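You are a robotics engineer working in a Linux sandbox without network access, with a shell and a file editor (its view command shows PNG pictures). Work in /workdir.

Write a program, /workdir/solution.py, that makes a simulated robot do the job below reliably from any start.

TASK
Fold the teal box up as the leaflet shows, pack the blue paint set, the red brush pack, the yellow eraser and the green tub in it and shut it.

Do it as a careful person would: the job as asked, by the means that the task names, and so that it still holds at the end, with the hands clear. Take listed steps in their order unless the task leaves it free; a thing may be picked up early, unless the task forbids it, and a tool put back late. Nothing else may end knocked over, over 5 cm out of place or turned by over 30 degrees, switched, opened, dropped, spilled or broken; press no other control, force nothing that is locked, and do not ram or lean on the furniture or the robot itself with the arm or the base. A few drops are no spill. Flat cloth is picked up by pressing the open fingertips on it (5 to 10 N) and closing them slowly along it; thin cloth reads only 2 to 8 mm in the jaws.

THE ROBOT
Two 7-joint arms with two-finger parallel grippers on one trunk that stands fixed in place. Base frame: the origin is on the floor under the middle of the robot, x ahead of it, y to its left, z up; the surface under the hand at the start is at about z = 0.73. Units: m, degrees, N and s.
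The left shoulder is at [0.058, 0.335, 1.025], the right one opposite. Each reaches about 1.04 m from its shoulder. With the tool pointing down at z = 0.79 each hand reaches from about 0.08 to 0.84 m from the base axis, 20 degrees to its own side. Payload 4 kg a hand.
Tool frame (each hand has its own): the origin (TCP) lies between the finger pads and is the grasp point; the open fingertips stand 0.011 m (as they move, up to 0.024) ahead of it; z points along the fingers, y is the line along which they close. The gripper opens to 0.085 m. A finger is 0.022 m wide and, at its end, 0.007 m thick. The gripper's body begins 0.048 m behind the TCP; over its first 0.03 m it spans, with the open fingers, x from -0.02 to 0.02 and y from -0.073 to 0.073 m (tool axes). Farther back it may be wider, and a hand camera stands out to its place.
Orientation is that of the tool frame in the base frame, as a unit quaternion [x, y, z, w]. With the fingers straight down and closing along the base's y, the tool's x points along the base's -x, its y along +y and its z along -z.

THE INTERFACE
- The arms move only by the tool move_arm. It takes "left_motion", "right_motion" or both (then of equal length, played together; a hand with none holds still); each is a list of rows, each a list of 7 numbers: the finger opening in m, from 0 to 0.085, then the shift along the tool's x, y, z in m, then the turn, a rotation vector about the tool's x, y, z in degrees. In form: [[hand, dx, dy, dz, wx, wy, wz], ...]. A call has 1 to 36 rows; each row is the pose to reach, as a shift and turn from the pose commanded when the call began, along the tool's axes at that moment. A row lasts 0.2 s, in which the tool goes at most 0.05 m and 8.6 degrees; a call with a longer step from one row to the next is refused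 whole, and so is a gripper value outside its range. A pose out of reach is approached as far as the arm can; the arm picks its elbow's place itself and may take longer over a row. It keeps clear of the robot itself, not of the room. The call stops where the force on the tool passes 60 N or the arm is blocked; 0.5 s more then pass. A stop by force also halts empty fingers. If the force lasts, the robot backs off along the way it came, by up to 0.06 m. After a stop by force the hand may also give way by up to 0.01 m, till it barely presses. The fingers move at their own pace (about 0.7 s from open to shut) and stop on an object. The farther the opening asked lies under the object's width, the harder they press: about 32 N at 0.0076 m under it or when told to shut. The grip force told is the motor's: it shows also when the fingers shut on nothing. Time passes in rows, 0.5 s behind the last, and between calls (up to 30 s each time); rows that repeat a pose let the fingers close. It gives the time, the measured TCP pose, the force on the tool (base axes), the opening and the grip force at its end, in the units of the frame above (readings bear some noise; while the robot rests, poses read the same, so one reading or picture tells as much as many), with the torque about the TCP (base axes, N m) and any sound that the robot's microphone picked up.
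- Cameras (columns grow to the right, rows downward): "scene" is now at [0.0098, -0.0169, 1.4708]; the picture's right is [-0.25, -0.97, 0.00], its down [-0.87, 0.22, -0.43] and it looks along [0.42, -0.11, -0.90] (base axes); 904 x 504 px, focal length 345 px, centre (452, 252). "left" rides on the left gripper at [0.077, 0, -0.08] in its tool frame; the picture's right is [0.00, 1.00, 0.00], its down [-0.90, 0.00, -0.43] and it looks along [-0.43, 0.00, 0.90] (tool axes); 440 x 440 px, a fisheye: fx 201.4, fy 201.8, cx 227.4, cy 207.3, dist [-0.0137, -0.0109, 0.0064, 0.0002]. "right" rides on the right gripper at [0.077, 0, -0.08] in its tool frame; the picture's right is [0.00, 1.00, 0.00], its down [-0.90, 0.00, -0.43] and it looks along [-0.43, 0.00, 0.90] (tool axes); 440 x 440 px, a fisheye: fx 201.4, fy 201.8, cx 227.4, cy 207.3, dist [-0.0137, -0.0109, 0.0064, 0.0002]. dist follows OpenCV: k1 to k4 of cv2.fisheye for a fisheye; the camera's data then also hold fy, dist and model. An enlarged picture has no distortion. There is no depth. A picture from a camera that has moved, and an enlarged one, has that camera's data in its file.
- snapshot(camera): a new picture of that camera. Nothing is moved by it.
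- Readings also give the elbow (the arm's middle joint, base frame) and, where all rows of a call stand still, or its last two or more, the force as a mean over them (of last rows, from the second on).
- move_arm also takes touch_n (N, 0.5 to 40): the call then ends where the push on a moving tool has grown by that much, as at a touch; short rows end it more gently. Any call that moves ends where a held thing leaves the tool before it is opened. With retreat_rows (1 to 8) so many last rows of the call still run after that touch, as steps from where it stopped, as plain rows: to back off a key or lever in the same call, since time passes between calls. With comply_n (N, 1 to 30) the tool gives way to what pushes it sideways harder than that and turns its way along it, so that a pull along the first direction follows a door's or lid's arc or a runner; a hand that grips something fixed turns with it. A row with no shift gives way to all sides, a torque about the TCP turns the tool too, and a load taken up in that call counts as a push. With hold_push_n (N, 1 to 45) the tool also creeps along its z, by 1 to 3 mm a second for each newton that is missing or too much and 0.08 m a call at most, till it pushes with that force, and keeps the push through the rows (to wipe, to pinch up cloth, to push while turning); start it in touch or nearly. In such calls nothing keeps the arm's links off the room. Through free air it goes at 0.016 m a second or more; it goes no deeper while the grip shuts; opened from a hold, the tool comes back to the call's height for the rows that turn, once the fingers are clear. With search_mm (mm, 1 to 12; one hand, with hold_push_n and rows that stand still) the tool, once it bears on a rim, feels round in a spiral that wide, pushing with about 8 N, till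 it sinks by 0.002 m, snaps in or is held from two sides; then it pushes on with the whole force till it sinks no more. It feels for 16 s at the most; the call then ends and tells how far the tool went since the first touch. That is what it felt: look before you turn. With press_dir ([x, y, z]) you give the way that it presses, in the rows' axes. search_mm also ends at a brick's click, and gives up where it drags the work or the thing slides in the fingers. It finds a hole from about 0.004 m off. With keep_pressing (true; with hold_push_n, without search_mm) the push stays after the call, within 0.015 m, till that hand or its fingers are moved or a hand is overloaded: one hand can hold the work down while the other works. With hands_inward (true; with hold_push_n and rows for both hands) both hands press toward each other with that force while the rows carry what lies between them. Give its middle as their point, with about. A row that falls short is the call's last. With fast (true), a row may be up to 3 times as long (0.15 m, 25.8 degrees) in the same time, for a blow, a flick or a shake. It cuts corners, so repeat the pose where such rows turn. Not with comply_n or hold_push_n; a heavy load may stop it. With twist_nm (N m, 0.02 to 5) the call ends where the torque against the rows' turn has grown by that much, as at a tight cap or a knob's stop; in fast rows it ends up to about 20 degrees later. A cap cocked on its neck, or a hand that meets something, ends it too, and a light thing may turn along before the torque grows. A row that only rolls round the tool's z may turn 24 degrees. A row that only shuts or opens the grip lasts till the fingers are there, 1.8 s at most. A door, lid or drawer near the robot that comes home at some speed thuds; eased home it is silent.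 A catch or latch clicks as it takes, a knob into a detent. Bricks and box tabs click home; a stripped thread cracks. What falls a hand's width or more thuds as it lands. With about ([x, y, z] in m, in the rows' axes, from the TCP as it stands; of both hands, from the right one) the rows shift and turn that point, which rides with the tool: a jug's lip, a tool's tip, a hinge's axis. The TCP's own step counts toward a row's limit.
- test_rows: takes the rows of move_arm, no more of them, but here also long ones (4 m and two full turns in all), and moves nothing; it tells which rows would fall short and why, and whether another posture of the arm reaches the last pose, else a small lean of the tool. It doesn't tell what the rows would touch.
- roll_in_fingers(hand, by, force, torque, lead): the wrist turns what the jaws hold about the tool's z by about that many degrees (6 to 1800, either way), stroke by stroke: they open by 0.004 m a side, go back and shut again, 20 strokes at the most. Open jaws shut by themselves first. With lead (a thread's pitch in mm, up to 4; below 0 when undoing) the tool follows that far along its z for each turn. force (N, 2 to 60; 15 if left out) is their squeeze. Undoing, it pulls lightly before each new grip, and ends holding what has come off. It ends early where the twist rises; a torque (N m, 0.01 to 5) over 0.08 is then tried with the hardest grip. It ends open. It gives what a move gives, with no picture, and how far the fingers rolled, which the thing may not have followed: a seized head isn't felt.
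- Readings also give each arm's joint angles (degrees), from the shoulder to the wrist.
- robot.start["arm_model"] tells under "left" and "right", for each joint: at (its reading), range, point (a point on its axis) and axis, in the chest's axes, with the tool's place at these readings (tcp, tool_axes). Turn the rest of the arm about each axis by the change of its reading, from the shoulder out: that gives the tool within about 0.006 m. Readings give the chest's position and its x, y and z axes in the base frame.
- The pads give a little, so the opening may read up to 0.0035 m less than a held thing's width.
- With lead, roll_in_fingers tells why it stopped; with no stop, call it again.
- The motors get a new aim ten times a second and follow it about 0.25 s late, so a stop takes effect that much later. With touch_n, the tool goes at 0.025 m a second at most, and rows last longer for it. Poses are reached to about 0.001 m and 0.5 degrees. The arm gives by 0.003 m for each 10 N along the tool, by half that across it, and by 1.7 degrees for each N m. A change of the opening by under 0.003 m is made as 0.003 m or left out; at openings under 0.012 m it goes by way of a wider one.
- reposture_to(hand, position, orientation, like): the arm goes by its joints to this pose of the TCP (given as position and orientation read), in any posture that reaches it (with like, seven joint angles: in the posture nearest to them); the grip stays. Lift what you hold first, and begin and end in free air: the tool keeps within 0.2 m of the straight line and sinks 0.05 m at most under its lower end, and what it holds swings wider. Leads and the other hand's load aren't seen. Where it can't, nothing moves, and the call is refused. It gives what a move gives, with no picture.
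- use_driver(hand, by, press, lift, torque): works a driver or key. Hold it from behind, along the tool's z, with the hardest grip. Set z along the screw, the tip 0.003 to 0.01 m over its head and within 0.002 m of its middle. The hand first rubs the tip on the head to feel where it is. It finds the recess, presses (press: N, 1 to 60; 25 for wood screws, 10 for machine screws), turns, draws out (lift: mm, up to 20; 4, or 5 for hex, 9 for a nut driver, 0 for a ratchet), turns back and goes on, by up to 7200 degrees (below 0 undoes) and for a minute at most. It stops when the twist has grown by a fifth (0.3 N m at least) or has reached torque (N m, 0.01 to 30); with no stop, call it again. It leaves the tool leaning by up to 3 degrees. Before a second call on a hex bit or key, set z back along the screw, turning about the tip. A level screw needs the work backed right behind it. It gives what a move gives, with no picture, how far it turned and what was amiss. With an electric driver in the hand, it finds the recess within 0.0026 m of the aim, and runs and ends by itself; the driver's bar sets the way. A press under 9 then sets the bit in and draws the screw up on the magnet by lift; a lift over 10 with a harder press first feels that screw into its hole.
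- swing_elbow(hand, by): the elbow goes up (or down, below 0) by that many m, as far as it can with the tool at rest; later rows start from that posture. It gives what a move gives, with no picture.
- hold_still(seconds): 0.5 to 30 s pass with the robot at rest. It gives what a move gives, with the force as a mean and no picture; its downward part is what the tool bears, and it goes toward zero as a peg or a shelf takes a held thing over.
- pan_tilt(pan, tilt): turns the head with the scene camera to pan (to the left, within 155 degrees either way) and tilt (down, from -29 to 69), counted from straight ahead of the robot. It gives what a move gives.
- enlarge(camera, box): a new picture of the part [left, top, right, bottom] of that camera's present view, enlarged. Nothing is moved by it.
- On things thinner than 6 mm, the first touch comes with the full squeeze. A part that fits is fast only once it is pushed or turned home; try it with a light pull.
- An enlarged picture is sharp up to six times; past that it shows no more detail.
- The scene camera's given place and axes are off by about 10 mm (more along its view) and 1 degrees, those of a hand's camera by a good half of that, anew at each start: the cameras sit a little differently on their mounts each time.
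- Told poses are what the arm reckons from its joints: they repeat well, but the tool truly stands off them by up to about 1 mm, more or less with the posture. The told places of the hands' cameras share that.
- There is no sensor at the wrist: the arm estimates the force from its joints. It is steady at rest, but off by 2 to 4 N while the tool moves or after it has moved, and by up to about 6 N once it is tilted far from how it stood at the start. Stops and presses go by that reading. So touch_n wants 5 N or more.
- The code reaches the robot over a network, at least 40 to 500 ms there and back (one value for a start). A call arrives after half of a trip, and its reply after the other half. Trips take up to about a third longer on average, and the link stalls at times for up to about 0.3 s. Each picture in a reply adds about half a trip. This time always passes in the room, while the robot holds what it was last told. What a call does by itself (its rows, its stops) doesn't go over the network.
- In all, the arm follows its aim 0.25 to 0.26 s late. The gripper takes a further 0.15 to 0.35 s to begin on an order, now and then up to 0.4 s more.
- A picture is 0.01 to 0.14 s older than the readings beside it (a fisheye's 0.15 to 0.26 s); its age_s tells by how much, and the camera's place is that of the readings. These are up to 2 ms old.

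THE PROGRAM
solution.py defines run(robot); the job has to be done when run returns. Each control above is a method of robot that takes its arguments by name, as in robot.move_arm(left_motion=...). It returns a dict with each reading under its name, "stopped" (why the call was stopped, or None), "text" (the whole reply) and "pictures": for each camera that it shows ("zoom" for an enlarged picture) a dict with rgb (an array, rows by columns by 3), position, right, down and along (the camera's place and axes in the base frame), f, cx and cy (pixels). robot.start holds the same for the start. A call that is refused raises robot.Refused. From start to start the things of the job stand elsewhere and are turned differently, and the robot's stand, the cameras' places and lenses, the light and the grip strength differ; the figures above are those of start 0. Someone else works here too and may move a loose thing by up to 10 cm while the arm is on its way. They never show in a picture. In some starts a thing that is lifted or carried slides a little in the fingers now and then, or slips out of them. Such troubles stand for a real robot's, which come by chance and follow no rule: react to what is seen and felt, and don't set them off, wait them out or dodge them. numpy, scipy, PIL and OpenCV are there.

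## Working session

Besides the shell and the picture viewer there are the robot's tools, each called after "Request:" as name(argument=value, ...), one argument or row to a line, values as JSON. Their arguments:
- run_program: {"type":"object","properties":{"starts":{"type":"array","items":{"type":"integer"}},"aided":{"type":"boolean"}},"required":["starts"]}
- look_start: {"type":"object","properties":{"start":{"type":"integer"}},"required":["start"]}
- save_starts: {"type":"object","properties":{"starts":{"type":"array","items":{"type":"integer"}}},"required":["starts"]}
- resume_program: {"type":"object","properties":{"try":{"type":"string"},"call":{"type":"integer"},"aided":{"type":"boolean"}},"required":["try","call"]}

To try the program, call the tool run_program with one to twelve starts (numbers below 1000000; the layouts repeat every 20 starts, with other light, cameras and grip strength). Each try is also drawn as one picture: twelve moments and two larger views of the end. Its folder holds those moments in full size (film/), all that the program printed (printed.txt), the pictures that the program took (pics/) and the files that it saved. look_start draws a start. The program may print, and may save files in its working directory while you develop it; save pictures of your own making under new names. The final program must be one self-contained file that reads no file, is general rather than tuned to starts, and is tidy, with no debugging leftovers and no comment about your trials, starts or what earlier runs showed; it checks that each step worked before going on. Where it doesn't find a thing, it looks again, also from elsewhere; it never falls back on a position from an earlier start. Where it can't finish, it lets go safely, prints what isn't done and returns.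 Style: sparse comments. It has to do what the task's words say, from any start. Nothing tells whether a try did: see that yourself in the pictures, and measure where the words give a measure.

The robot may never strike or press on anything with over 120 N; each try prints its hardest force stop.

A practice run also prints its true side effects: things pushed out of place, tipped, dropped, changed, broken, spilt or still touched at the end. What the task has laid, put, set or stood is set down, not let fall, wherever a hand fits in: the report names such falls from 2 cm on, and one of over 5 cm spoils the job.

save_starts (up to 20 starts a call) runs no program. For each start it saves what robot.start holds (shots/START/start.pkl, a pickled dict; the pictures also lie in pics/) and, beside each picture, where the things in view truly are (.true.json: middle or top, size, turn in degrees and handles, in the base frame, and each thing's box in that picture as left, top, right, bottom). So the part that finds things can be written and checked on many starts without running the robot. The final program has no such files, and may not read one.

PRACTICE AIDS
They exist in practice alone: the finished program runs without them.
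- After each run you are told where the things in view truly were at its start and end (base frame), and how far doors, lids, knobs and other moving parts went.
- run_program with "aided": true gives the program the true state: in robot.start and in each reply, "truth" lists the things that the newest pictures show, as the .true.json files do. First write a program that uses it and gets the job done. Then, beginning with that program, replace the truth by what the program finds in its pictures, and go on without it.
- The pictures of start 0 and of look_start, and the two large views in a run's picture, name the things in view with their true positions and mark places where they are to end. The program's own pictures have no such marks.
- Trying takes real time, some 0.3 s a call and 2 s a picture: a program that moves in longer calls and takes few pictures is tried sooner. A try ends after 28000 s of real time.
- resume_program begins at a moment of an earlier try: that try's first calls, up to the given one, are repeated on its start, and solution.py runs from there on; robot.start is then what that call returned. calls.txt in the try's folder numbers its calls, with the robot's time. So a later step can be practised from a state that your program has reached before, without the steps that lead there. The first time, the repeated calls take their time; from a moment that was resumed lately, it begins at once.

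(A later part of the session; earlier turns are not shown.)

```bash
cd /workdir && cat src/c_view.py src/c_eyes.py
```

```text
class View:
    """A picture with its camera. error is the camera's turn (degrees) and shift (mm) in its mount's axes."""

    def __init__(self, picture, error, mount=np.eye(3)):
        self.picture, self.mount = picture, mount
        self.rgb = cv2.GaussianBlur(np.asarray(picture['rgb'], np.float32), (0, 0), 0.7)
        self.hsv = cv2.cvtColor(self.rgb, cv2.COLOR_RGB2HSV)
        r, g, b = cv2.split(self.rgb)
        self.chroma = g - r
        self.teal = np.clip((g - r) / (g + r + 20) * 6 - 0.4, 0, 1)
        self.correct(error)

    def correct(self, error):
        p, M = self.picture, self.mount
        self.eye = p['position'] + M @ error[3:] / 1000
        self.R = M @ Rot.from_rotvec(error[:3], degrees=True).as_matrix() @ M.T @ np.column_stack(
            [p['right'], p['down'], p['along']])

    def project(self, points):
        p, c = self.picture, (points - self.eye) @ self.R
        if p.get('model') == 'fisheye':
            r = np.hypot(c[..., 0], c[..., 1]) + 1e-9
            t = np.arctan2(r, c[..., 2])
            scale = t * np.polyval([*p['dist'][::-1], 1], t * t) / r
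        else:
            scale = 1 / np.maximum(c[..., 2], 1e-3)
        return c[..., :2] * scale[..., None] * [p['f'], p.get('fy') or p['f']] + [p['cx'] - 0.5, p['cy'] - 0.5]

    def ground(self, uv, z, guess):
        """The point at height z that is seen at uv."""
        return np.r_[least_squares(lambda p: self.project(np.r_[p, z]) - uv, guess[:2]).x, z]

    def pixels_per_mm(self, point):
        return self.picture['f'] / np.linalg.norm(point - self.eye) / 1000

    @staticmethod
    def sample(image, uv):
        return np.nan_to_num(map_coordinates(image, [uv[..., 1], uv[..., 0]], order=1, cval=np.nan))

    def edges(self, points, tangents, normals):
        uv = self.project(points)
        n = (self.project(points + tangents * 1e-3) - uv)[:, ::-1] * [1, -1]
        n *= np.sign(np.sum(n * (self.project(points + normals * 1e-3) - uv), 1))[:, None]
        return uv, n / (np.linalg.norm(n, axis=1, keepdims=True) + 1e-9)

    def contrast(self, edges, off):
        """For each edge point: teal off px inside it, and not teal as far outside."""
        uv, n = self.edges(*edges)
        inside = np.all((uv > off) & (uv < np.array(self.teal.shape[::-1]) - off - 1), 1)
        return (self.sample(self.teal, uv - n * off) - self.sample(self.teal, uv + n * off)) * inside

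    def match(self, edges, reach):
        """Which edge points have the end of a teal face within reach px, where that is, and across what direction."""
        uv, n = self.edges(*edges)
        s = np.arange(-reach - 2, reach + 2.01, 0.5)
        line = uv[:, None] + s[:, None] * n[:, None]
        chroma, teal = self.sample(self.chroma, line), self.sample(self.teal, line)
        drop = chroma[:, :-4] - chroma[:, 4:]
        valid = (teal[:, :-8] > 0.6) & (np.minimum(teal[:, 6:-2], teal[:, 8:]) < 0.4)
        i = np.argmax(drop[:, 2:-2] * valid * np.exp(-(s[4:-4] / (1.5 * reach)) ** 2), 1)
        rows = np.arange(len(i))
        a, b, c = (drop[rows, i + k] for k in (1, 2, 3))
        at = s[i + 4] + 0.5 * np.clip((c - a) / np.maximum(4 * b - 2 * a - 2 * c, 1e-3), -1, 1)
        ok = valid[rows, i] & (b > 10) & np.all((line >= 0) & (line <= np.array(self.teal.shape[::-1]) - 1), (1, 2))
        return ok, (uv + at[:, None] * n)[ok], n[ok]

    def search(self, box, fold, panels=PANELS):
        """The box's pose that fits best, on grids of (span mm, step mm, span degrees, step degrees)."""
        for span, step, swing, notch in ((120, 12, 24, 4), (12, 4, 4.5, 1.5)):
            teal = cv2.GaussianBlur(self.teal, (0, 0), 0.4 * step * self.pixels_per_mm(box.o))
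            points, _, normals = (a[::3] for a in outline(box, fold, self.eye, panels))
            pairs = np.array([points - normals * step / 1000, points + normals * step / 1000]) - box.o
            grid = np.arange(-span, span + 1, step) / 1000
            places = box.o + np.array([(x, y, 0) for x in grid for y in grid])
            found = []
            for a in np.arange(-swing, swing + 0.1, notch):
                seen = self.sample(teal, self.project(places[:, None, None] + pairs @ turn(EZ, a).T))
                score = np.mean(seen[:, 0] * (1.3 - seen[:, 1]), 1)
                found.append((score.max(), a, places[score.argmax()]))
            _, a, o = max(found, key=lambda f: f[0])
            box = Frame(o, wrap(box.yaw + a))
        return box

    def scan(self, box, fold, ranges, off):
        """Sets the folds named in ranges to the values there that fit best."""
        names, off = descendants(next(iter(ranges))), max(1.5, off * self.pixels_per_mm(box.o))
        trials = [dict(zip(ranges, values)) for values in product(*ranges.values())]
        fold.update(max(trials, key=lambda t: self.contrast(outline(box, {**fold, **t}, self.eye, names), off).sum()))

    def refine(self, box, fold, names=(), panels=PANELS):
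        """Fits the box's pose and the folds named; returns the pose and the number of edge points that agree."""
        start = np.array([0, 0, 0] + [fold[n] for n in names], float)

        def edges(x):
            frame = Frame(box.o + [x[0] / 1000, x[1] / 1000, 0], box.yaw + x[2])
            return frame, outline(frame, {**fold, **dict(zip(names, x[3:]))}, self.eye, panels)

        def misfit(x):
            return np.r_[np.sum((self.project(edges(x)[1][0][ok]) - uv) * n, 1), (x - start) / 10]

        x = start
        for reach in (5, 3, 1.8):
            ok, uv, n = self.match(edges(x)[1], max(2, round(reach * self.pixels_per_mm(box.o))))
            fit = least_squares(misfit, x, loss='cauchy', f_scale=0.8, max_nfev=12)
            x = fit.x
        fold.update(zip(names, x[3:]))
        return edges(x)[0], int(np.sum(np.abs(fit.fun[:len(uv)]) < 1.2))

    def patches(self, good):
        """The outlines of the largest patches in the good's colour."""
        (low, high), (h, s, v) = good.hues, cv2.split(self.hsv)
        mask = ((h - low) % 360 < high - low) & (s > good.saturation) & (v > 25)
        mask = cv2.morphologyEx(mask.astype(np.uint8), cv2.MORPH_OPEN, np.ones((3, 3)))
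        _, labels, stats, _ = cv2.connectedComponentsWithStats(cv2.dilate(mask, np.ones((7, 7))))
        for i in 1 + np.argsort(-stats[1:, 4])[:3]:
            if stats[i, 4] > 150:
                yield cv2.convexHull(np.argwhere((labels == i) & (mask > 0))[:, ::-1].astype(np.int32))[:, 0]

    def surround(self, hull):
        """The shares of grey and of teal around a patch."""
        patch = cv2.fillConvexPoly(np.zeros(self.teal.shape, np.uint8), hull, 1)
        ring = cv2.dilate(patch, np.ones((17, 17))) > cv2.dilate(patch, np.ones((7, 7)))
        return np.mean(self.hsv[ring, 1] < 0.28), np.mean(self.teal[ring] > 0.6)

    def fit(self, hull, corners, start):
        """The pose on start's level in which corners fill the hull, and the misfit in mm."""
        ways = np.array([(cosd(a), sind(a)) for a in range(0, 360, 10)]).T
        extent, scale = np.max(hull @ ways, 0) + 0.5, self.pixels_per_mm(start.o)
        frame = lambda x: Frame(start.o + [x[0] / 1000, x[1] / 1000, 0], start.yaw + x[2])

        def misfit(x):
            over = (np.max(self.project(frame(x).world(corners)) @ ways, 0) - extent) / scale
            return np.r_[over - np.clip(np.median(over), -1.5, 2.5), x[2] / 200]

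        best = least_squares(misfit, np.zeros(3), loss='soft_l1', f_scale=0.7, max_nfev=25)
        return frame(best.x), np.mean(np.abs(best.fun))


def calibrate(box, views):
    """Fits the flat blank's pose and each camera's error to (camera, view) pairs."""
    cameras = list(dict(views))
    spread = np.array([50, 50, 10] + [1, 1, 1, 9, 9, 9] * len(cameras))

    def apply(x):
        for camera, view in views:
            view.correct(x[3:].reshape(-1, 6)[cameras.index(camera)])
        return Frame(box.o + [x[0] / 1000, x[1] / 1000, 0], box.yaw + x[2])

    def misfit(x):
        points = outline(apply(x), FLAT, box.o + EZ)[0]
        return np.concatenate([np.sum((view.project(points[ok]) - uv) * n, 1)
                               for (_, view), (ok, uv, n) in zip(views, matches)] + [x / spread])

    x = np.zeros(len(spread))
    seen = [view.search(box, FLAT) for _, view in views]
    box = seen[-1]
    for reach in (8, 5, 3, 2):
        matches = [view.match(outline(at, FLAT, view.eye), reach) for (_, view), at in zip(views, seen)]
        fit = least_squares(misfit, x, loss='cauchy', f_scale=reach / 4, x_scale=spread, max_nfev=25)
        x = fit.x
        seen = [apply(x)] * len(views)
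    close = np.split(np.abs(fit.fun[:-len(x)]) < 1, np.cumsum([len(m[1]) for m in matches])[:-1])
    return seen[0], dict(zip(cameras, x[3:].reshape(-1, 6))), [int(c.sum()) for c in close]


class Table:
    """The table seen from above: the blank's patch, the front edge, and the room between the other things."""
    CELL, CORNER = 0.005, np.array([0.1, -0.9])

    def __init__(self, view, z):
        cells = np.moveaxis(np.indices((180, 320)), 0, -1) * self.CELL + self.CORNER
        uv = view.project(np.dstack([cells, np.full(cells.shape[:2], z)]))
        _, labels, stats, _ = cv2.connectedComponentsWithStats((view.sample(view.teal, uv) > 0.6).astype(np.uint8))
        patch = (labels == 1 + np.argmax(np.r_[stats[1:, 4], 0])).astype(np.uint8)
        self.blank, self.z = cells[patch > 0], z
        if len(self.blank) * self.CELL ** 2 < 0.05:
            raise Failed('finding the blank')
        grown = lambda n: cv2.dilate(patch, np.ones((n, n))) > 0
        h, s, v = (view.sample(channel, uv) for channel in cv2.split(view.hsv))
        wood = [np.median(c[grown(15) & ~grown(5)]) for c in (h, s, v)]
        free = grown(5) | (abs(h - wood[0]) < 7) & (abs(s - wood[1]) < 0.14) & (v > 0.6 * wood[2])
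        x, ahead = cells[:, 0, 0], abs(cells[0, :, 1]) < 0.35
        self.edge = max(x[(free[:, ahead].mean(1) < 0.5) & (x < self.blank[:, 0].mean() - 0.08)], default=x[0])
        free = cv2.morphologyEx((free | (x < self.edge + 0.02)[:, None]).astype(np.uint8), cv2.MORPH_CLOSE, np.ones((3, 3)))
        distance = lambda m: cv2.distanceTransform(m, cv2.DIST_L2, 5) * self.CELL * 1000
        self.distance = distance(free) - distance(1 - free)

    def room(self, points):
        """The distance in mm from each point to the nearest thing."""
        return map_coordinates(self.distance, ((points[:, :2] - self.CORNER) / self.CELL).T, order=1, mode='nearest')

    def guesses(self):
        centre = self.blank.mean(0)
        along = np.linalg.svd(self.blank - centre, full_matrices=False)[2][0]
        return [Frame([*(centre + 0.066 * d), self.z], np.degrees(np.arctan2(-d[0], d[1]))) for d in (along, -along)]


class Seen:
    """A good as it lies: the middle of its foot, and its size that way up."""

    def __init__(self, at, size, misfit):
        self.at, self.size, self.misfit = at, size, misfit


class Eyes:
    BOARD = 0.012
    SCANS = {'side': (1.3, np.arange(-4, 125, 1.5)), 'front ear': (1.3, np.arange(-40, 130, 1.5)),
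             'back ear': (1.3, np.arange(-40, 130, 1.5)), 'wing': (1.3, np.arange(-8, 125, 1.5)),
             'flap': (2, np.arange(-40, 115, 2)), 'back': (3, np.arange(-2, 100, 4)), 'lid': (3, np.arange(-4, 100, 2)),
             'front': (1.8, np.arange(0, 100, 3)), 'inner': (1.8, np.arange(0, 115, 4))}

    def __init__(self, robot):
        self.robot, self.scene = robot, None
        self.error = {camera: np.zeros(6) for camera in ('scene', *HANDS)}

    def view(self, camera, mount=np.eye(3)):
        return View(self.robot.snapshot(camera=camera)['pictures'][camera], self.error[camera], mount)

    def zoom(self, centre, half):
        """The scene camera's view of half mm to either side of centre."""
        size = np.array(self.scene.teal.shape[::-1])
        half = np.minimum(half * self.scene.pixels_per_mm(centre) * size / size[0], size / 2)
        middle = np.clip(self.scene.project(centre), half, size - half)
        box = [int(v) for v in (*(middle - half), *(middle + half))]
        return View(self.robot.enlarge(camera='scene', box=box)['pictures']['zoom'], self.error['scene'])

    def find_blank(self, z):
        self.scene = self.view('scene')
        guesses = Table(self.scene, z).guesses()
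        return max((self.scene.refine(self.scene.search(b, FLAT), FLAT) for b in guesses), key=lambda f: f[1])[0]

    def calibrate(self, box, views):
        """Returns the blank's pose, or None if the views don't agree on it."""
        box, errors, support = calibrate(box, views)
        if min(support) < 70:
            return None
        self.error = errors
        self.scene.correct(errors['scene'])
        return box

    def find_box(self, box, fold, names):
        """Returns the box's pose and sets the folds named."""
        known = [n for n in PANELS if not any(n in descendants(m) for m in names)]
        for _ in range(3):
            view = self.zoom(box.world([0, -70, 20]), 400)
            near, support = view.refine(box, fold, (), known)
            far, more = view.refine(view.search(box, fold, known), fold, (), known)
            if more > 1.1 * support + 5 and not far.near(box, 4, 2):
                box = far
                continue
            joint = [pair for pair in (('front', 'inner'), ('back', 'lid')) if set(pair) <= set(names)]
            for group in joint + [(n,) for n in names if n != 'top' and n not in sum(joint, ())]:
                scans = {n: self.SCANS[n.rstrip('+-')] for n in group}
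                view.scan(near, fold, {n: scan[1] for n, scan in scans.items()}, scans[group[0]][0])
            box, support = view.refine(near, fold, names)
            if support > 40:
                return box
        raise Failed('finding the box')

    def find_good(self, good, view, table):
        """Looks for the good on the board, the table or the box's floor."""
        found = []
        for hull in view.patches(good):
            grey, teal = view.surround(hull)
            z = table + (CARD / 1000 if teal > 0.3 else self.BOARD if grey > 0.4 else 0)
            o = view.ground((hull.min(0) + hull.max(0)) / 2, z + good.size[2] / 2000, view.eye + view.R[:, 2] * 0.3)
            for size in good.postures():
                for yaw in (0,) if good.round and size == good.size else (0, 45, 90, 135):
                    at, misfit = view.fit(hull, good.corners(size), Frame([*o[:2], z], yaw))
                    found.append(Seen(at, size, misfit + (size != good.size)))
        best = min(found, key=lambda seen: seen.misfit, default=None)
        return best if best and best.misfit < 4 else None

    def find_held(self, good, view, held):
        """Where the good is in the fingers, near where it should be."""
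        fits = [view.fit(hull, good.corners(held.size), held.at) for hull in view.patches(good)]
        at, misfit = min(fits, key=lambda f: f[1], default=(None, np.inf))
        return at if misfit < 4 else held.at
```

```bash
cd /workdir && sed -n 1,330p src/d_job.py
```

```text
CAM = {'left': 90, 'right': -90}
OTHER = {'left': 'right', 'right': 'left'}
SIDE = {'left': -1, 'right': 1}
END = {'left': 1, 'right': -1}
BACK = np.array([0, -86.6, 1.3])
SHOULDER = {h: np.array([0.06, 0.33 * END[h], 1.025]) for h in HANDS}
LID_FOR_WING = {-1: (39, 12), 1: (43, 14)}
ASIDE = {'left': Pose([0.43, 0.24, 1.04], stance(0), 0.0), 'right': Pose([0.43, -0.42, 1.04], stance(-90), 0.0)}


def strip(wall, top, inner, r=50.2):
    """(Y, Z) of the point r along the inner wall, for these folds of the front strip."""
    p, t = np.array([86.6, 1.3]), 0
    for length, a in ((51.2, wall), (6.7, top), (r, inner)):
        t += a
        p = p + length * np.array([cosd(t), sind(t)])
    return p


def strip_face(wall, top, inner, r):
    t = wall + top + inner
    return strip(wall, top, inner, r) + 1.3 * np.array([sind(t), -cosd(t)])


def ray(t):
    """The direction of a panel behind the floor that is folded up by t in all."""
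    return np.array([0, -cosd(t), sind(t)])


def lid_point(back, lid, s):
    return BACK + ray(back) * 51.2 + ray(back + lid) * s


def axes(y, z):
    return np.column_stack([np.cross(y, z), y, z])


class Pad:
    """Poses for the outer finger's pad, d beyond a crease and z above the table."""

    def __init__(self, box, crease, out, cam):
        self.box, self.crease, self.out, self.R = box, np.array(crease, float), out, stance(cam)
        self.side = np.sign(self.R[:, 1] @ out)

    def __call__(self, d, z, lean=12):
        R = turn(np.cross(EZ, self.out), lean) @ self.R
        return self.box.tip(self.crease + self.out * d + EZ * z, R, 0.03, [0, self.side * 15, 0])

    def angle(self, pose):
        p = self.box.local(pose.p + pose.R @ [0, self.side * pose.w / 2, tip_ahead(pose.w)]) - self.crease
        return np.degrees(np.arctan2(p[2] - 1.3, p @ self.out)) - 2


def pads(box, x, z, y=0, lean=12, cams=(-90, -90)):
    return {h: Pad(box, (0, y, 0), SIDE[h] * EX, cam)(x, z, lean) for h, cam in zip(HANDS, cams)}


def on_flap(box, back, lid, flap, w=0.0):
    t = back + lid + flap
    return box.tip(lid_point(back, lid, 163) + ray(t) * 21, axes(-ray(t + 90), -ray(t))).moved(w=w)


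def on_wing(box, back, lid, s, a, tilt=25, w=0.0):
    up, inside = ray(back + lid), ray(back + lid + 90)
    out, normal = s * EX * cosd(a) + inside * sind(a), inside * cosd(a) - s * EX * sind(a)
    z = -(up * cosd(tilt) + out * sind(tilt))
    return box.tip(lid_point(back, lid, 140.3) + s * 77.5 * EX + out * 43 + z * 21, axes(-normal, z)).moved(w=w)


def strain(h, pose):
    """By how many mm the wrist is out of easy reach or roll, or the left one too near the right upper arm."""
    wrist = pose.backed(0.31).p
    arm = wrist - SHOULDER[h]
    reach, roll = np.linalg.norm(arm), np.arctan2(*pose.R[1::-1, 0]) - np.arctan2(*arm[1::-1])
    over = max(0, reach - 0.695, 0.275 - reach) + 0.1 * max(0, abs(roll) - 3)
    if h == 'left':
        over += max(0, 0.155 - np.linalg.norm(wrist[:2] - [0.11, -0.31])) + max(0, 0.15 - wrist[0])
    return over * 1000


def grip_strain(box, grip):
    return sum(strain(h, q) for h, q in pads(box, 142, 25, *grip).items())


RIM = np.vstack([p.points[::4] for p in PANELS.values()])
ELBOW_ROOM = np.vstack([RIM, [(170, y, 0) for y in (-60, -30, 0)], [(150, y, 0) for y in (-115, 115)], [(0, 213, 0)]])


def workplace(table):
    """Where the blank has room all round, its floor is on the table and both hands reach their work."""
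    def cost(box):
        overhang = table.edge + 0.03 - box.world([(-81.5, -86, 0), (-81.5, 86, 0)])[:, 0].min()
        folded_arm = 0.38 - np.linalg.norm((box.o - SHOULDER['right'])[:2])
        return (2 * max(0, 15 - table.room(box.world(ELBOW_ROOM)).min()) + 1000 * max(0, overhang)
                + sum(strain('right', q) for q in [on_flap(box, 0, 20, 0).backed(0.05)]
                      + [on_wing(box, *lid, s, 0) for s, lid in LID_FOR_WING.items()])
                + sum(strain('left', box.tip(*q)) for q in (([0, 50, 45], stance(0)), ([121, 118, 14], stance(0, 18, 90))))
                + 500 * max(0, folded_arm) + grip_strain(box, (35, 12))
                + 40 * np.linalg.norm(box.o[:2] - [0.45, -0.19]) + 0.1 * abs(box.yaw))

    return min((Frame([x, y, table.z], yaw) for x in np.arange(0.38, 0.53, 0.01) for y in np.arange(-0.27, -0.11, 0.015)
                for yaw in range(-12, 13, 3)), key=cost)


def route(table, start, goal, grip):
    """The blank's poses on the way that keeps it clearest of the other things."""
    def way(via, n):
        return [a.toward(b, (i + 1) / n) for a, b in ((start, via), (via, goal)) for i in range(n)]

    def cost(via):
        return (sum(max(0, 15 - table.room(at.world(RIM)).min()) for at in way(via, 4)) + 3 * grip_strain(via, grip)
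                + 50 * np.linalg.norm(via.o - middle.o) + 0.05 * abs(via.yaw - middle.yaw))

    middle, shifts = start.toward(goal, 0.5), np.arange(-0.06, 0.061, 0.02)
    return way(min((Frame(middle.o + [x, y, 0], start.toward(goal, t).yaw)
                    for x in shifts for y in shifts for t in (0, 0.5, 1)), key=cost), 10)


class Job:
    def __init__(self, robot):
        self.robot, self.g, self.eyes = robot, Rig(robot), Eyes(robot)
        self.box, self.table, self.fold = None, None, dict(FLAT)

    def look(self, *names):
        """Finds the box anew and measures the folds named; tells whether the box is still where it was."""
        before, self.box = self.box, self.eyes.find_box(self.box, self.fold, names)
        return self.box.near(before, 8, 4)

    def hand_view(self, h):
        return self.eyes.view(h, self.g.measured(h).R)

    def park(self, *hands):
        paths = {}
        for h in hands or HANDS:
            c = self.g.cmd[h]
            paths[h] = [c.moved(EZ * max(0, self.box.o[2] + 0.11 - c.p[2])),
                        self.box.tip([0, END[h] * 170, 110], stance(CAM[h]), c.w)]
        self.g.go(**paths)
        self.g.sync(*paths)

    def hold(self, h, x, y, lean=20, force=18, brace=(0, 0, 0)):
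        """Holds the box down by its floor, braced against a push to come; the arm's give keeps up the force."""
        g = self.g
        at = lambda z: self.box.tip([x, y, CARD + 11 * sind(lean) + z], stance(CAM[h], lean, CAM[h]), 0.05)
        for _ in range(3):
            g.move(h, at(75))
            if self.look():
                break
        g.move(h, at(7))
        g.sync(h)
        idle = g.force(h)[2]
        g.move(h, at(-8), step=0.005)
        more = np.clip((force / max(g.force(h)[2] - idle, 4) - 1) * max(g.lag(h)[2], 4), -3, 16)
        g.move(h, [at(-8 - more), at(-8 - more).moved(self.box.R @ brace / 1000)], step=0.005)
        if g.lag(h)[2] < 3:
            raise Failed('holding the box down')
        self.look()

    def let_go(self):
        """Sets down what the left hand carries, frees both hands and takes them aside."""
        g = self.g
        g.sync()
        if self.holding():
            g.go(left=g.cmd['left'].moved(EZ * -0.15), touch_n=8, carrying=True)
        for h in HANDS:
            q = g.cmd[h].moved(w=g.measured(h).w + 0.012)
            high = q.backed(0.05).p
            g.move(h, [q, q, q, q.backed(0.05), Pose([*high[:2], max(high[2], 0.97)], q.R, q.w)], step=0.02)
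        for h in HANDS:
            if not g.move(h, ASIDE[h]):
                g.reposture(h, ASIDE[h])
        g.sync()

    def feel_table(self, box):
        g = self.g
        g.go(right=[box.tip([0, 0, 200], stance(-90)), box.tip([0, 0, 35], stance(-90))])
        if g.go(right=box.tip([0, 0, -30], stance(-90)), step=0.003, touch_n=8):
            raise Failed('feeling the table')
        z = g.measured('right').p[2] - tip_ahead(0) - CARD / 1000
        g.go(right=g.cmd['right'].moved(EZ * 0.2))
        return z

    def survey(self):
        """Finds the blank, feels the table's height and calibrates the cameras on the blank."""
        g = self.g
        g.go(**{h: Pose([0.46, y, 1.04], g.cmd[h].R, 0.0) for h, y in zip(HANDS, (0.22, -0.3))})
        for h in HANDS:
            g.reposture(h, ASIDE[h])
        self.robot.pan_tilt(pan=-10, tilt=60)
        z = self.feel_table(self.eyes.find_blank(0.73))
        for _ in range(3):
            g.go(**ASIDE)
            box = self.eyes.find_blank(z)
            views = [('scene', self.eyes.zoom(box.world([0, -70, 0]), 400))]
            for h, stands in (('right', ((-10, -40, -220), (-100, -20, -150), (-100, -20, 20), (-10, -60, -60), (80, -20, -60))),
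                              ('left', ((0, -40, 90), (-90, -20, 110)))):
                for cam, x, y in stands:
                    place = [np.clip(box.o[0] + x / 1000, 0.39, 0.52), box.o[1] + y / 1000, z + 0.22]
                    g.move(h, Pose(place, stance(cam), 0.0))
                    views.append((h, self.hand_view(h)))
                g.move(h, ASIDE[h])
            self.box = self.eyes.calibrate(box, views[::-1])
            if self.box:
                self.table = Table(self.eyes.view('scene'), z)
                return
        raise Failed('measuring the blank')

    def shove(self):
        """Pushes a blank that lies too near the robot away from it."""
        g = self.g
        at = lambda x, z: self.box.tip([x, -70, z], stance(0, 20, 0), 0.075, [11, 0, 0])
        g.go(**ASIDE)
        g.go(right=[at(-60, 130), at(-145, 25)])
        g.sync('right')
        g.go(right=[at(-145, 0), at(-90, 0), at(-100, 25)], step=0.007)
        g.go(right=at(0, 130))

    def carry(self, way, grip):
        """Squeezes the flat blank between one pad of each hand and slides it along way."""
        g, box = self.g, self.box
        if g.both([pads(box, 142, 25, *grip)]):
            g.sync()
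            g.both([pads(box, 141, 0.3, *grip)], step=0.01)
            g.both([pads(box, 128, 0.3, *grip), pads(box, 124.5, 6, *grip)], step=0.004)
            sag = {h: g.lag(h)[2] for h in HANDS}
            # The pads skim the table, and hop over its front edge.
            skim = lambda h, q: q.moved(EZ * (1.3 - sag[h] + 3 * (abs(q.p[0] - self.table.edge) < 0.025)) / 1000)
            if g.both([{h: skim(h, q) for h, q in pads(at, 124.5, 0, *grip).items()} for at in way], step=0.008, deg=2):
                self.box = way[-1]
        apart = {h: [g.cmd[h].moved(self.box.R @ [s * 17.5, 0, z] / 1000) for z in (0, 20)] for h, s in SIDE.items()}
        g.go(**apart, step=0.006)
        g.go(**{h: g.cmd[h].moved(EZ * 0.06) for h in HANDS})

    def place_blank(self):
        goal = workplace(self.table)
        for _ in range(7):
            self.look()
            if self.box.near(goal, 10, 3):
                break
            pinched = lambda y: max(0, 12 - self.table.room(self.box.world([(150, y, 0)]))[0])
            grip = min(product((0, 35, -35, 70, -70), (12, 8)), key=lambda k: (
                grip_strain(self.box, k) + grip_strain(goal, k) + pinched(k[0]) + abs(k[0]) / 50 - k[1] / 4))
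            cramped = self.box.o[0] < goal.o[0] - 0.02
            if cramped and grip_strain(self.box, grip) > 12 or not self.g.both([pads(self.box, 142, 70, *grip)]) and cramped:
                self.shove()
            elif self.look():
                self.carry(route(self.table, self.box, goal, grip), grip)
        self.g.go(left=self.box.tip([-100, 120, 130], stance(0), 0.03))
        self.look()
        if not self.box.near(goal, 30, 8):
            raise Failed('laying the blank straight')

    def crease(self, name, bend, top, most, want, least, *also):
        """Bends a panel to top, and farther each time till it springs back to no less than want."""
        for _ in range(4):
            before = self.fold[name]
            if before >= want:
                break
            bend(top)
            self.look(*also, name)
            if before >= least and top == most:
                break
            if self.fold[name] > 55:
                top = min(top + (want + 3 - self.fold[name]) / 0.7, most)
        if self.fold[name] < least:
            raise Failed('folding the ' + name.rstrip('+-'))

    def crack(self, h, pad, length):
        """Starts a flat panel up by its edge, pushing hard enough along it that the pad can't slip."""
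        g = self.g
        for r in length - np.array([14, 17, 20]):
            g.move(h, pad(length + 9, 25))
            g.sync(h)
            g.move(h, [pad(length + 8, 0), pad(length - 7, 0)], step=0.006)
            g.move(h, [pad(r * cosd(a), 2 + r * sind(a)) for a in np.linspace(0, 62, 5)], step=0.003)
            lifted = g.lag(h) @ self.box.R @ pad.out > 1.5
            if lifted:
                g.wait(3)
            g.move(h, [pad(length + 9, 35), pad(length + 9, 25)], step=0.015)
            if lifted:
                break
        g.sync(h)

    def bend_side(self, h, name, top):
        g, s = self.g, SIDE[h]
        g.move(h, Pad(self.box, [s * 81.5, END[h] * 35, 0], s * EX, CAM[h])(60, 90))
        self.hold(OTHER[h], -s * 18, -END[h] * 55, force=30, brace=({-1: -6, 1: 2}[s], 0, 0))
        pad = Pad(self.box, [s * 81.5, END[h] * 35, 0], s * EX, CAM[h])
        edge = lambda a: pad(51.2 * cosd(a) - 7, 1 + 46 * (sind(a) - sind(12)))
        face = lambda a: pad(40 * cosd(a), 1.3 + 40 * sind(a), 15)
        if self.fold[name] < 9:
            self.crack(h, pad, 51.2)
        else:
            g.move(h, [pad(60, 90), pad(60, 30)])
        if self.fold[name] < 55:
            g.move(h, [pad(59, 1), pad(45, 1)], step=0.007)
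            g.move(h, [edge(a) for a in (24, 36, 48, 60)], step=0.005)
        aim = top + 6
        g.move(h, [face(a) for a in np.linspace(80, aim, 6)], step=0.008)
        for _ in range(3):
            short = top - pad.angle(g.measured(h))
            if short < 1.5:
                break
            aim = min(aim + 2.2 * short, top + 30)
            g.move(h, face(aim), step=0.005)
        g.wait(10)
        g.move(h, [face(a) for a in np.linspace(aim, 80, 4)[1:]] + [pad(20, 80)], step=0.015)
        self.park()

    def fold_sides(self):
        for h, name, top in zip(HANDS, ('side-', 'side+'), (145, 141)):
            self.crease(name, lambda top: self.bend_side(h, name, top), top, 154, 81, 74)

    def bend_ear(self, h, s, top):
        g, e = self.g, END[h]

        def at(a, off=0, up=0):
            along, normal = np.array([-s * sind(a), e * cosd(a), 0]), np.array([s * cosd(a), e * sind(a), 0])
            half = 1.3 + abs(normal @ R[:, 0]) * 11 + abs(normal @ R[:, 1]) * 10
            return self.box.tip([s * 81.5, e * 83.3, 14 + up] + along * 44 + normal * (half + off), R)

        for lean in (0, 6, 12, 18):
            R = stance(0, lean, 90) if h == 'left' else stance(0, lean / 2, 0)
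            if strain(h, at(-15, 16)) < 5:
                break
        g.move(h, [at(-15, 16, 70), at(-15, 16)])
        g.move(h, [at(a) for a in np.linspace(-10, top, 11)], step=0.015)
        g.wait(7)
```

```bash
cd /workdir && sed -n 330,641p src/d_job.py; cat src/e_run.py
```

```text
        g.wait(7)
        g.move(h, [at(a) for a in np.linspace(top, 65, 5)] + [at(65, 0, 70)], step=0.02)
        g.move(h, self.box.tip([0, e * 190, 110], stance(0)))

    def fold_ear_pair(self, h, names):
        self.hold(OTHER[h], 0, *{'left': (-50, 25, 15), 'right': (28, 25, 15)}[h])
        for name in names:
            self.crease(name, lambda top: self.bend_ear(h, 1 if '+' in name else -1, top),
                        152 if h == 'left' else 158, 168, 80, 70, PANELS[name].parent)
        self.park()

    def straighten_sides(self):
        at = lambda x, z: pads(self.box, x, z, 30, cams=CAM.values())
        self.g.both([at(105, 80), at(105, 38)])
        self.g.both([at(78, 38)] * 3 + [at(105, 38), at(105, 80)], step=0.01)
        self.park()
        self.look('side-', 'side+')

    def fold_ears(self):
        self.fold_ear_pair('left', ('front ear-', 'front ear+'))
        self.fold_ear_pair('right', ('back ear-', 'back ear+'))
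        self.look()
        self.straighten_sides()

    def raise_front(self):
        g = self.g
        pad = Pad(self.box, (0, 0, 0), EY, 0)
        g.go(left=pad(204, 90))
        if self.fold['inner'] < 10:
            self.crack('left', Pad(self.box, (0, 141, 0), EY, 0), 53.7)
        g.go(left=[pad(204, 25), pad(202, 2), pad(188, 2)], step=0.007)
        g.go(left=[pad(*strip(1.7 * u, 8 + u, 8 + u) - [6 - 0.3 * u, 12]) for u in (4, 8, 12, 16, 20)], step=0.007)
        g.go(left=[pad(*strip_face(a, b, b, 39), 15) for a, b in ((55, 22), (75, 20), (90, 22))], step=0.007)
        g.go(left=[pad(*strip_face(a, 5, b, 39), 15) for a, b in ((70, 35), (45, 25))] + [pad(175, 80), pad(175, 120)],
             step=0.015)
        g.sync('left')

    def bend_top(self, r):
        """Folds the wall's narrow top, which only gives to a push close to its own crease; returns the wall's height."""
        g, (wall, top, inner) = self.g, (self.fold[n] for n in ('front', 'top', 'inner'))
        edge = lambda p, lean=0: self.box.tip([0, *p], stance(90, lean, 90), 0.0, [-11, 0, 0])
        first, lean = strip_face(wall, top, inner, r), max(0, 101 - wall - top - inner)
        g.go(left=[edge(first + (40, 75), lean), edge(first + (16, 3), lean)])
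        g.sync('left')
        g.go(left=[edge(strip_face(wall + (93 - wall) * t, top + 3 * t, inner + 5 * t, r), lean * (1 - t))
                   for t in np.linspace(0, 1, 6)], step=0.005)
        g.go(left=[edge(p) for p in ((76, 61), (73, 56), (71, 51), (70, 46), (70, 31))], step=0.003)
        g.wait(6)
        height = 31 + g.lag('left')[2]
        g.go(left=[edge((68, 60)), edge((75, 90)), edge((120, 125))], step=0.015)
        return height

    def roll_front(self):
        """One pad stands the wall up while the other sweeps the inner wall down, till its tabs catch in the slots."""
        g = self.g
        astride = lambda y, z, w, lean=0: self.box.tip([0, y, z], stance(0, lean, 90), w / 1000, [0, -w / 2, 0])
        g.go(left=[astride(205, 105, 50, 35), astride(205, 40, 50, 35)])
        g.sync('left')
        g.go(left=[astride(140, 40, 50, 35), astride(90, 44, 50, 35)], step=0.01)
        g.go(left=[astride(89, 42, 45, 24), astride(89, 40, 39, 12), astride(89, 38, 34)], step=0.008, deg=4)
        g.go(left=[astride(89, 22, 34), astride(89, 17, 29), astride(89, 17, 23), astride(89, 19, 17)], step=0.002)
        g.go(left=astride(89, 20, 0))
        g.wait(2)
        g.go(left=astride(89, -3, 0), step=0.005)
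        g.wait(3)
        g.go(left=[astride(93, 8, 24)] * 3 + [astride(93, 110, 24)], step=0.015)
        g.sync('left')

    def seat_front(self):
        """Presses the tabs home; returns the wall's height."""
        g = self.g
        over = lambda z: self.box.tip([0, 82, z], stance(90))
        g.go(left=[over(100), over(62)])
        g.sync('left')
        g.go(left=over(30), step=0.003)
        g.wait(4)
        height = 30 + g.lag('left')[2]
        g.go(left=over(110))
        return height

    def front_stands(self):
        self.park('left')
        self.fold['top'] = 70
        self.look('front', 'inner')
        return self.fold['front'] > 78

    def fold_front(self):
        self.hold('right', 0, -26, 33, 30, (0, 3, 0))
        for _ in range(3):
            if self.fold['front'] < 25:
                self.raise_front()
                self.look('front', 'inner')
        for r in (9, 11, 13):
            if self.fold['top'] < 30 and self.bend_top(r) < 57:
                self.fold.update(front=50, top=55)
            elif self.fold['top'] < 30:
                self.look('front', 'inner')
        for _ in range(3):
            self.roll_front()
            if self.front_stands() and self.seat_front() < 55.5 and self.front_stands():
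                self.fold.update(front=90, top=90, inner=90)
                self.park()
                return
        raise Failed('locking the front wall')

    def lid_folds(self):
        return np.array([self.fold[n] for n in ('back', 'lid', 'flap')])

    def pinch(self, pose):
        """Shuts the right hand's fingers; tells whether there is card between them."""
        self.g.go(right=pose.moved(w=0.0))
        return 0.0012 < self.g.measured('right').w < 0.008

    def lift_lid(self):
        """Bends the lid up from the table, so that fingers fit round its flap."""
        g, pad = self.g, Pad(self.box, BACK * EY, -EY, 0)
        arc = lambda a: pad(51 + 199 * cosd(a), 51.2 * sind(min(0.4 * a, 5)) + 199 * sind(a))
        g.go(right=[pad(266, 100), pad(266, 25)])
        g.sync('right')
        g.go(right=[pad(265, -0.5), pad(251, -0.5)], step=0.006)
        g.go(right=[arc(a) for a in range(5, 56, 5)], step=0.012)
        g.wait(2)
        g.go(right=[arc(a) for a in (48, 40, 32, 25)] + [pad(267, 95), pad(287, 150)], step=0.012)

    def swing_back(self):
        g, start = self.g, self.lid_folds()
        q = on_flap(self.box, *start, 0.07)
        g.go(right=q.backed(0.05))
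        g.sync('right')
        g.go(right=q, step=0.015)
        if self.pinch(q):
            g.go(right=[on_flap(self.box, a, 18, -a / 10) for a in np.linspace(start[0] + 10, 98, 10)], step=0.015)
            g.wait(2)
            g.go(right=[on_flap(self.box, a, 12, 0) for a in (85, 72, 60, 50, 42)], step=0.02)
            q = on_flap(self.box, 42, 12, 0, 0.085)
        g.go(right=[q, q, q.backed(0.06)])

    def raise_back(self):
        ears = ('back ear-', 'back ear+')
        if self.fold['back'] < 10:
            self.look(*ears)
            if min(self.fold[n] for n in ears) < 80:
                self.fold_ear_pair('right', ears)
        self.hold('left', 0, 28, 25, 20)
        for _ in range(5):
            if self.fold['back'] + self.fold['lid'] < 15:
                self.lift_lid()
            else:
                self.swing_back()
            self.look('back', 'lid', 'flap')
            if self.fold['back'] > 25:
                return
        raise Failed('raising the back wall')

    def bend_wing(self, name, top):
        g, s, start, rest = self.g, 1 if '+' in name else -1, self.fold[name], self.lid_folds()[:2]
        rest += np.clip(LID_FOR_WING[s] - rest, -4, 4) * (start < 35)
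        up, w = self.box.R @ ray(sum(rest)), 0.085 if start < 35 else 0.045
        q = on_wing(self.box, *rest, s, start, w=w)
        g.go(right=[on_wing(self.box, *rest, s, start, 3).moved(up * 0.085, w), q.moved(up * 0.025), q], step=0.025)
        if self.pinch(q):
            g.go(right=[on_wing(self.box, *LID_FOR_WING[s], s, a) for a in np.linspace(start, top, 17)], deg=6)
            g.wait(12)
            g.go(right=[on_wing(self.box, *LID_FOR_WING[s], s, a) for a in np.linspace(top, 88, 6)])
            q = on_wing(self.box, *LID_FOR_WING[s], s, 88, w=0.035)
        g.go(right=[q, q, q.backed(0.03), q.moved(up * 0.11)], step=0.02)
        g.go(right=on_flap(self.box, 42, 12, 0, 0.085).backed(0.06))
        self.look('back', 'lid', name)

    def bend_flap(self, top):
        g, start = self.g, self.lid_folds()
        q = on_flap(self.box, *start, 0.085 if start[2] < 35 else 0.045)
        g.go(right=[q.backed(0.06), q], step=0.02)
        if self.pinch(q):
            g.go(right=[on_flap(self.box, *start + ([11, 0, top] - start) * t) for t in np.linspace(0, 1, 15)], deg=5)
            g.wait(8)
            g.go(right=[on_flap(self.box, 11 + 29 * t, 0, top + (85 - top) * t) for t in np.linspace(0, 1, 6)])
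            q = on_flap(self.box, 40, 0, 85, 0.04)
        g.go(right=[q, q, q.backed(0.07)], step=0.02)
        g.go(right=self.box.tip([0, -330, 300], stance(0), 0.04))
        self.look('back', 'lid', 'flap')

    def fold_lid(self):
        for name in ('wing-', 'wing+'):
            self.crease(name, lambda top: self.bend_wing(name, top), 153, 165, 84, 78)
        self.crease('flap', self.bend_flap, 140, 150, 70, 60)
        self.park('left')

    def grips(self, good, seen):
        """The poses that take and set down a good: upright, or leaning along it where the reach asks for that."""
        w, z = (seen.size[1] - 3) / 1000, max(6, seen.size[2] - 22)
        upright = good.round and seen.size == good.size
        options = []
        for cam, lean in product(range(0, 360, 30 if upright else 180), (0, -14, 14)):
            q = seen.at.tip([0, 0, z], stance(cam, lean, cam), w)
            p = self.box.tip([*good.place, z + CARD], stance(good.heading, lean, good.heading), w)
            heading, outboard = wrap(seen.at.yaw + cam), max(q.backed(0.31).p[1] + 0.05, q.p[1] + 0.1 * q.R[1, 0])
            options.append((sum(strain('left', pose.moved(EZ * 0.09)) for pose in (q, p)) + abs(lean) * 0.3
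                            + max(0, heading - 110) + max(0, -130 - heading) + abs(heading) * 0.01
                            + 500 * max(0, outboard - 0.42), q, p))
        return min(options, key=lambda o: o[0])[1:]

    def locate(self, good):
        """Looks for a good with the scene camera, then with the left hand's from several places."""
        z = self.box.o[2]
        for centre in ([0.53, 0.2, z], self.box.o):
            seen = self.eyes.find_good(good, self.eyes.zoom(np.array(centre), 430), z)
            if seen:
                return seen
        for x, y in ((0.5, 0.12), (0.45, 0.28), (0.62, 0.2), self.box.o[:2] + [0, 0.05]):
            self.g.go(left=Pose([x, y, z + 0.2], stance(0), 0.08))
            seen = self.eyes.find_good(good, self.hand_view('left'), z)
            if seen:
                return seen
        raise Failed('finding the ' + good.name)

    def holding(self):
        width = self.g.measured('left').w
        return width > max(0.01, self.g.cmd['left'].w - 0.001) and self.g.last['left_grasp_force'] > 6

    def pick(self, good, seen):
        """Takes a good after a close look at it; returns how it lay, or None."""
        g = self.g
        for _ in range(3):
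            q = self.grips(good, seen)[0]
            g.go(left=q.moved(EZ * 0.09, q.w + 0.022))
            before, seen = seen, self.eyes.find_good(good, self.hand_view('left'), self.box.o[2])
            if not seen:
                return None
            if good.round and seen.size == good.size:
                seen.at = Frame(seen.at.o, before.at.yaw)
            if seen.at.near(before.at, 8, 8, 180):
                break
        q = self.grips(good, seen)[0]
        wide = q.w + (0.01 if self.inside(seen) else 0.022)
        if g.go(left=[q.moved(EZ * 0.05, wide), q.moved(w=wide)], step=0.015) and g.lag('left')[2] < 4:
            g.go(left=q)
            if self.holding():
                return seen
        g.go(left=[q.moved(w=wide)] * 3 + [q.moved(EZ * 0.09, wide)])
        return None

    def put(self, good, seen):
        """Carries the held good to its place and sets it down; tells whether it got there."""
        g = self.g
        self.look()
        q, p = self.grips(good, seen)
        rise = EZ * (self.box.o[2] + 0.066 - seen.at.o[2])
        if not g.go(left=[q.moved(rise), p.moved(EZ * 0.0634)], carrying=True) or not self.holding():
            return False
        self.look()
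        p = self.grips(good, seen)[1]
        g.go(left=p.moved(EZ * 0.0634))
        due = Frame(self.box.world([*good.place, 66]), self.box.yaw + good.heading)
        at = self.eyes.find_held(good, self.hand_view('left'), Seen(due, seen.size, 0))
        slid = due.local(at.o)[0]
        if abs(slid) > 4:
            p = p.moved(due.R[:, 0] * -slid / 1000)
        down = g.go(left=[p.moved(EZ * 0.06), p.moved(EZ * 0.02), p], step=0.012, carrying=True)
        p = g.measured('left').moved(w=p.w + 0.008) if g.lag('left')[2] > 4 else g.cmd['left'].moved(w=p.w + 0.008)
        g.go(left=[p] * 3 + [p.moved(EZ * 0.09)], step=0.02)
        return down

    def inside(self, seen):
        return np.abs(self.box.local(seen.at.o)[:2]).max() < 75

    def in_place(self, good, seen):
        due = Frame(self.box.world([*good.place, 0]), self.box.yaw + good.heading)
        return seen.at.near(due, 10, 180 if good.round else 12, 180)

    def pack(self):
        for good in GOODS:
            seen = None
            for _ in range(5):
                seen = self.pick(good, seen or self.locate(good))
                if seen and self.put(good, seen):
                    seen = self.eyes.find_good(good, self.hand_view('left'), self.box.o[2])
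                    if seen and self.in_place(good, seen):
                        break
                else:
                    seen = None
                    self.park('left')
            else:
                raise Failed('packing the ' + good.name)
            self.park('left')

    def shut(self):
        self.look('back', 'lid', 'flap', 'wing-', 'wing+')
        g, box = self.g, self.box
        push = lambda p, lean: box.tip(p, stance(-90, lean, -90), 0, [-11, 0, 0])
        behind = lambda back, lid, s: lid_point(back, lid, s) - ray(back + lid + 90) * 1.3
        front = lambda y, z: box.tip([0, y, z], stance(90, 35, 90), 0.06, [-11, 0, 0])
        tuck = lambda y, z: box.tip([0, y, z], stance(0, 15, 90), 0.06, [0, -30, 0])
        g.go(left=[front(110, 110), front(100, 38), front(88.5, 38)],
             right=[push([0, -330, 200], 0), push([0, -330, 75], 0)], step=0.02)
        g.go(right=[push(behind(b, a, 163) - EZ * 16, 0) for b, a in ((12, 20), (20, 24), (28, 28), (35, 30))], step=0.015)
        g.go(right=[push(behind(36, 28, 140), 35), push(behind(38, 26, 90), 52), push(behind(42, 22, 15), 52)],
             step=0.015, deg=5)
        g.go(right=[push(behind(b, 20, 8), lean) for b, lean in ((55, 42), (68, 32), (80, 22), (88, 15))]
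             + [push(behind(88, 20, 8) + EY * 5, 15)], step=0.008)
        g.wait(4)
        g.go(right=[push(behind(91, a, s), lean)
                    for a, s, lean in ((25, 40, 15), (35, 45, 15), (45, 48, 15), (55, 55, 20), (66, 72, 30))], step=0.008)
        g.go(left=[front(130, 60), tuck(170, 110), tuck(110, 135)])
        g.go(left=tuck(100, 97), step=0.008)
        g.go(right=[push([0, -70, 110], 30), push([0, -110, 70], 20), push([0, -105, 30], 20), push([0, -88.5, 30], 20)],
             step=0.02)
        g.go(left=[tuck(y, z) for y, z in ((88, 88), (78, 78), (74, 70), (74, 59))], step=0.005)
        g.go(left=[tuck(y, z) for y, z in ((110, 59), (112, 45), (112, 34))], step=0.006)
        g.wait(3)
        g.go(left=[tuck(115, 100), tuck(220, 150)], right=[push([0, -120, 40], 20), push([0, -220, 150], 10)])
        self.look('back', 'lid')


STEPS = (('find the blank', Job.survey), ('lay it straight', Job.place_blank), ('fold the sides up', Job.fold_sides),
         ('fold the ears in', Job.fold_ears), ('roll the front wall over', Job.fold_front),
         ('raise the back wall', Job.raise_back), ("fold the lid's wings and flap", Job.fold_lid),
         ('pack the goods', Job.pack), ('shut the box', Job.shut))


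def attempt(job, step):
    """Tries a step up to three times, with the hands taken clear after each failure."""
    for _ in range(3):
        try:
            step(job)
            return True
        except (Failed, job.robot.Refused) as trouble:
            print('Trouble:', trouble)
        try:
            job.let_go()
        except job.robot.Refused as trouble:
            print('Trouble:', trouble)
    return False


def run(robot):
    job = Job(robot)
    for i, (_, step) in enumerate(STEPS):
        if not attempt(job, step):
            print('Not done:', '; '.join(name for name, _ in STEPS[i:]))
            return
    print('The box is folded, packed and shut.')
```

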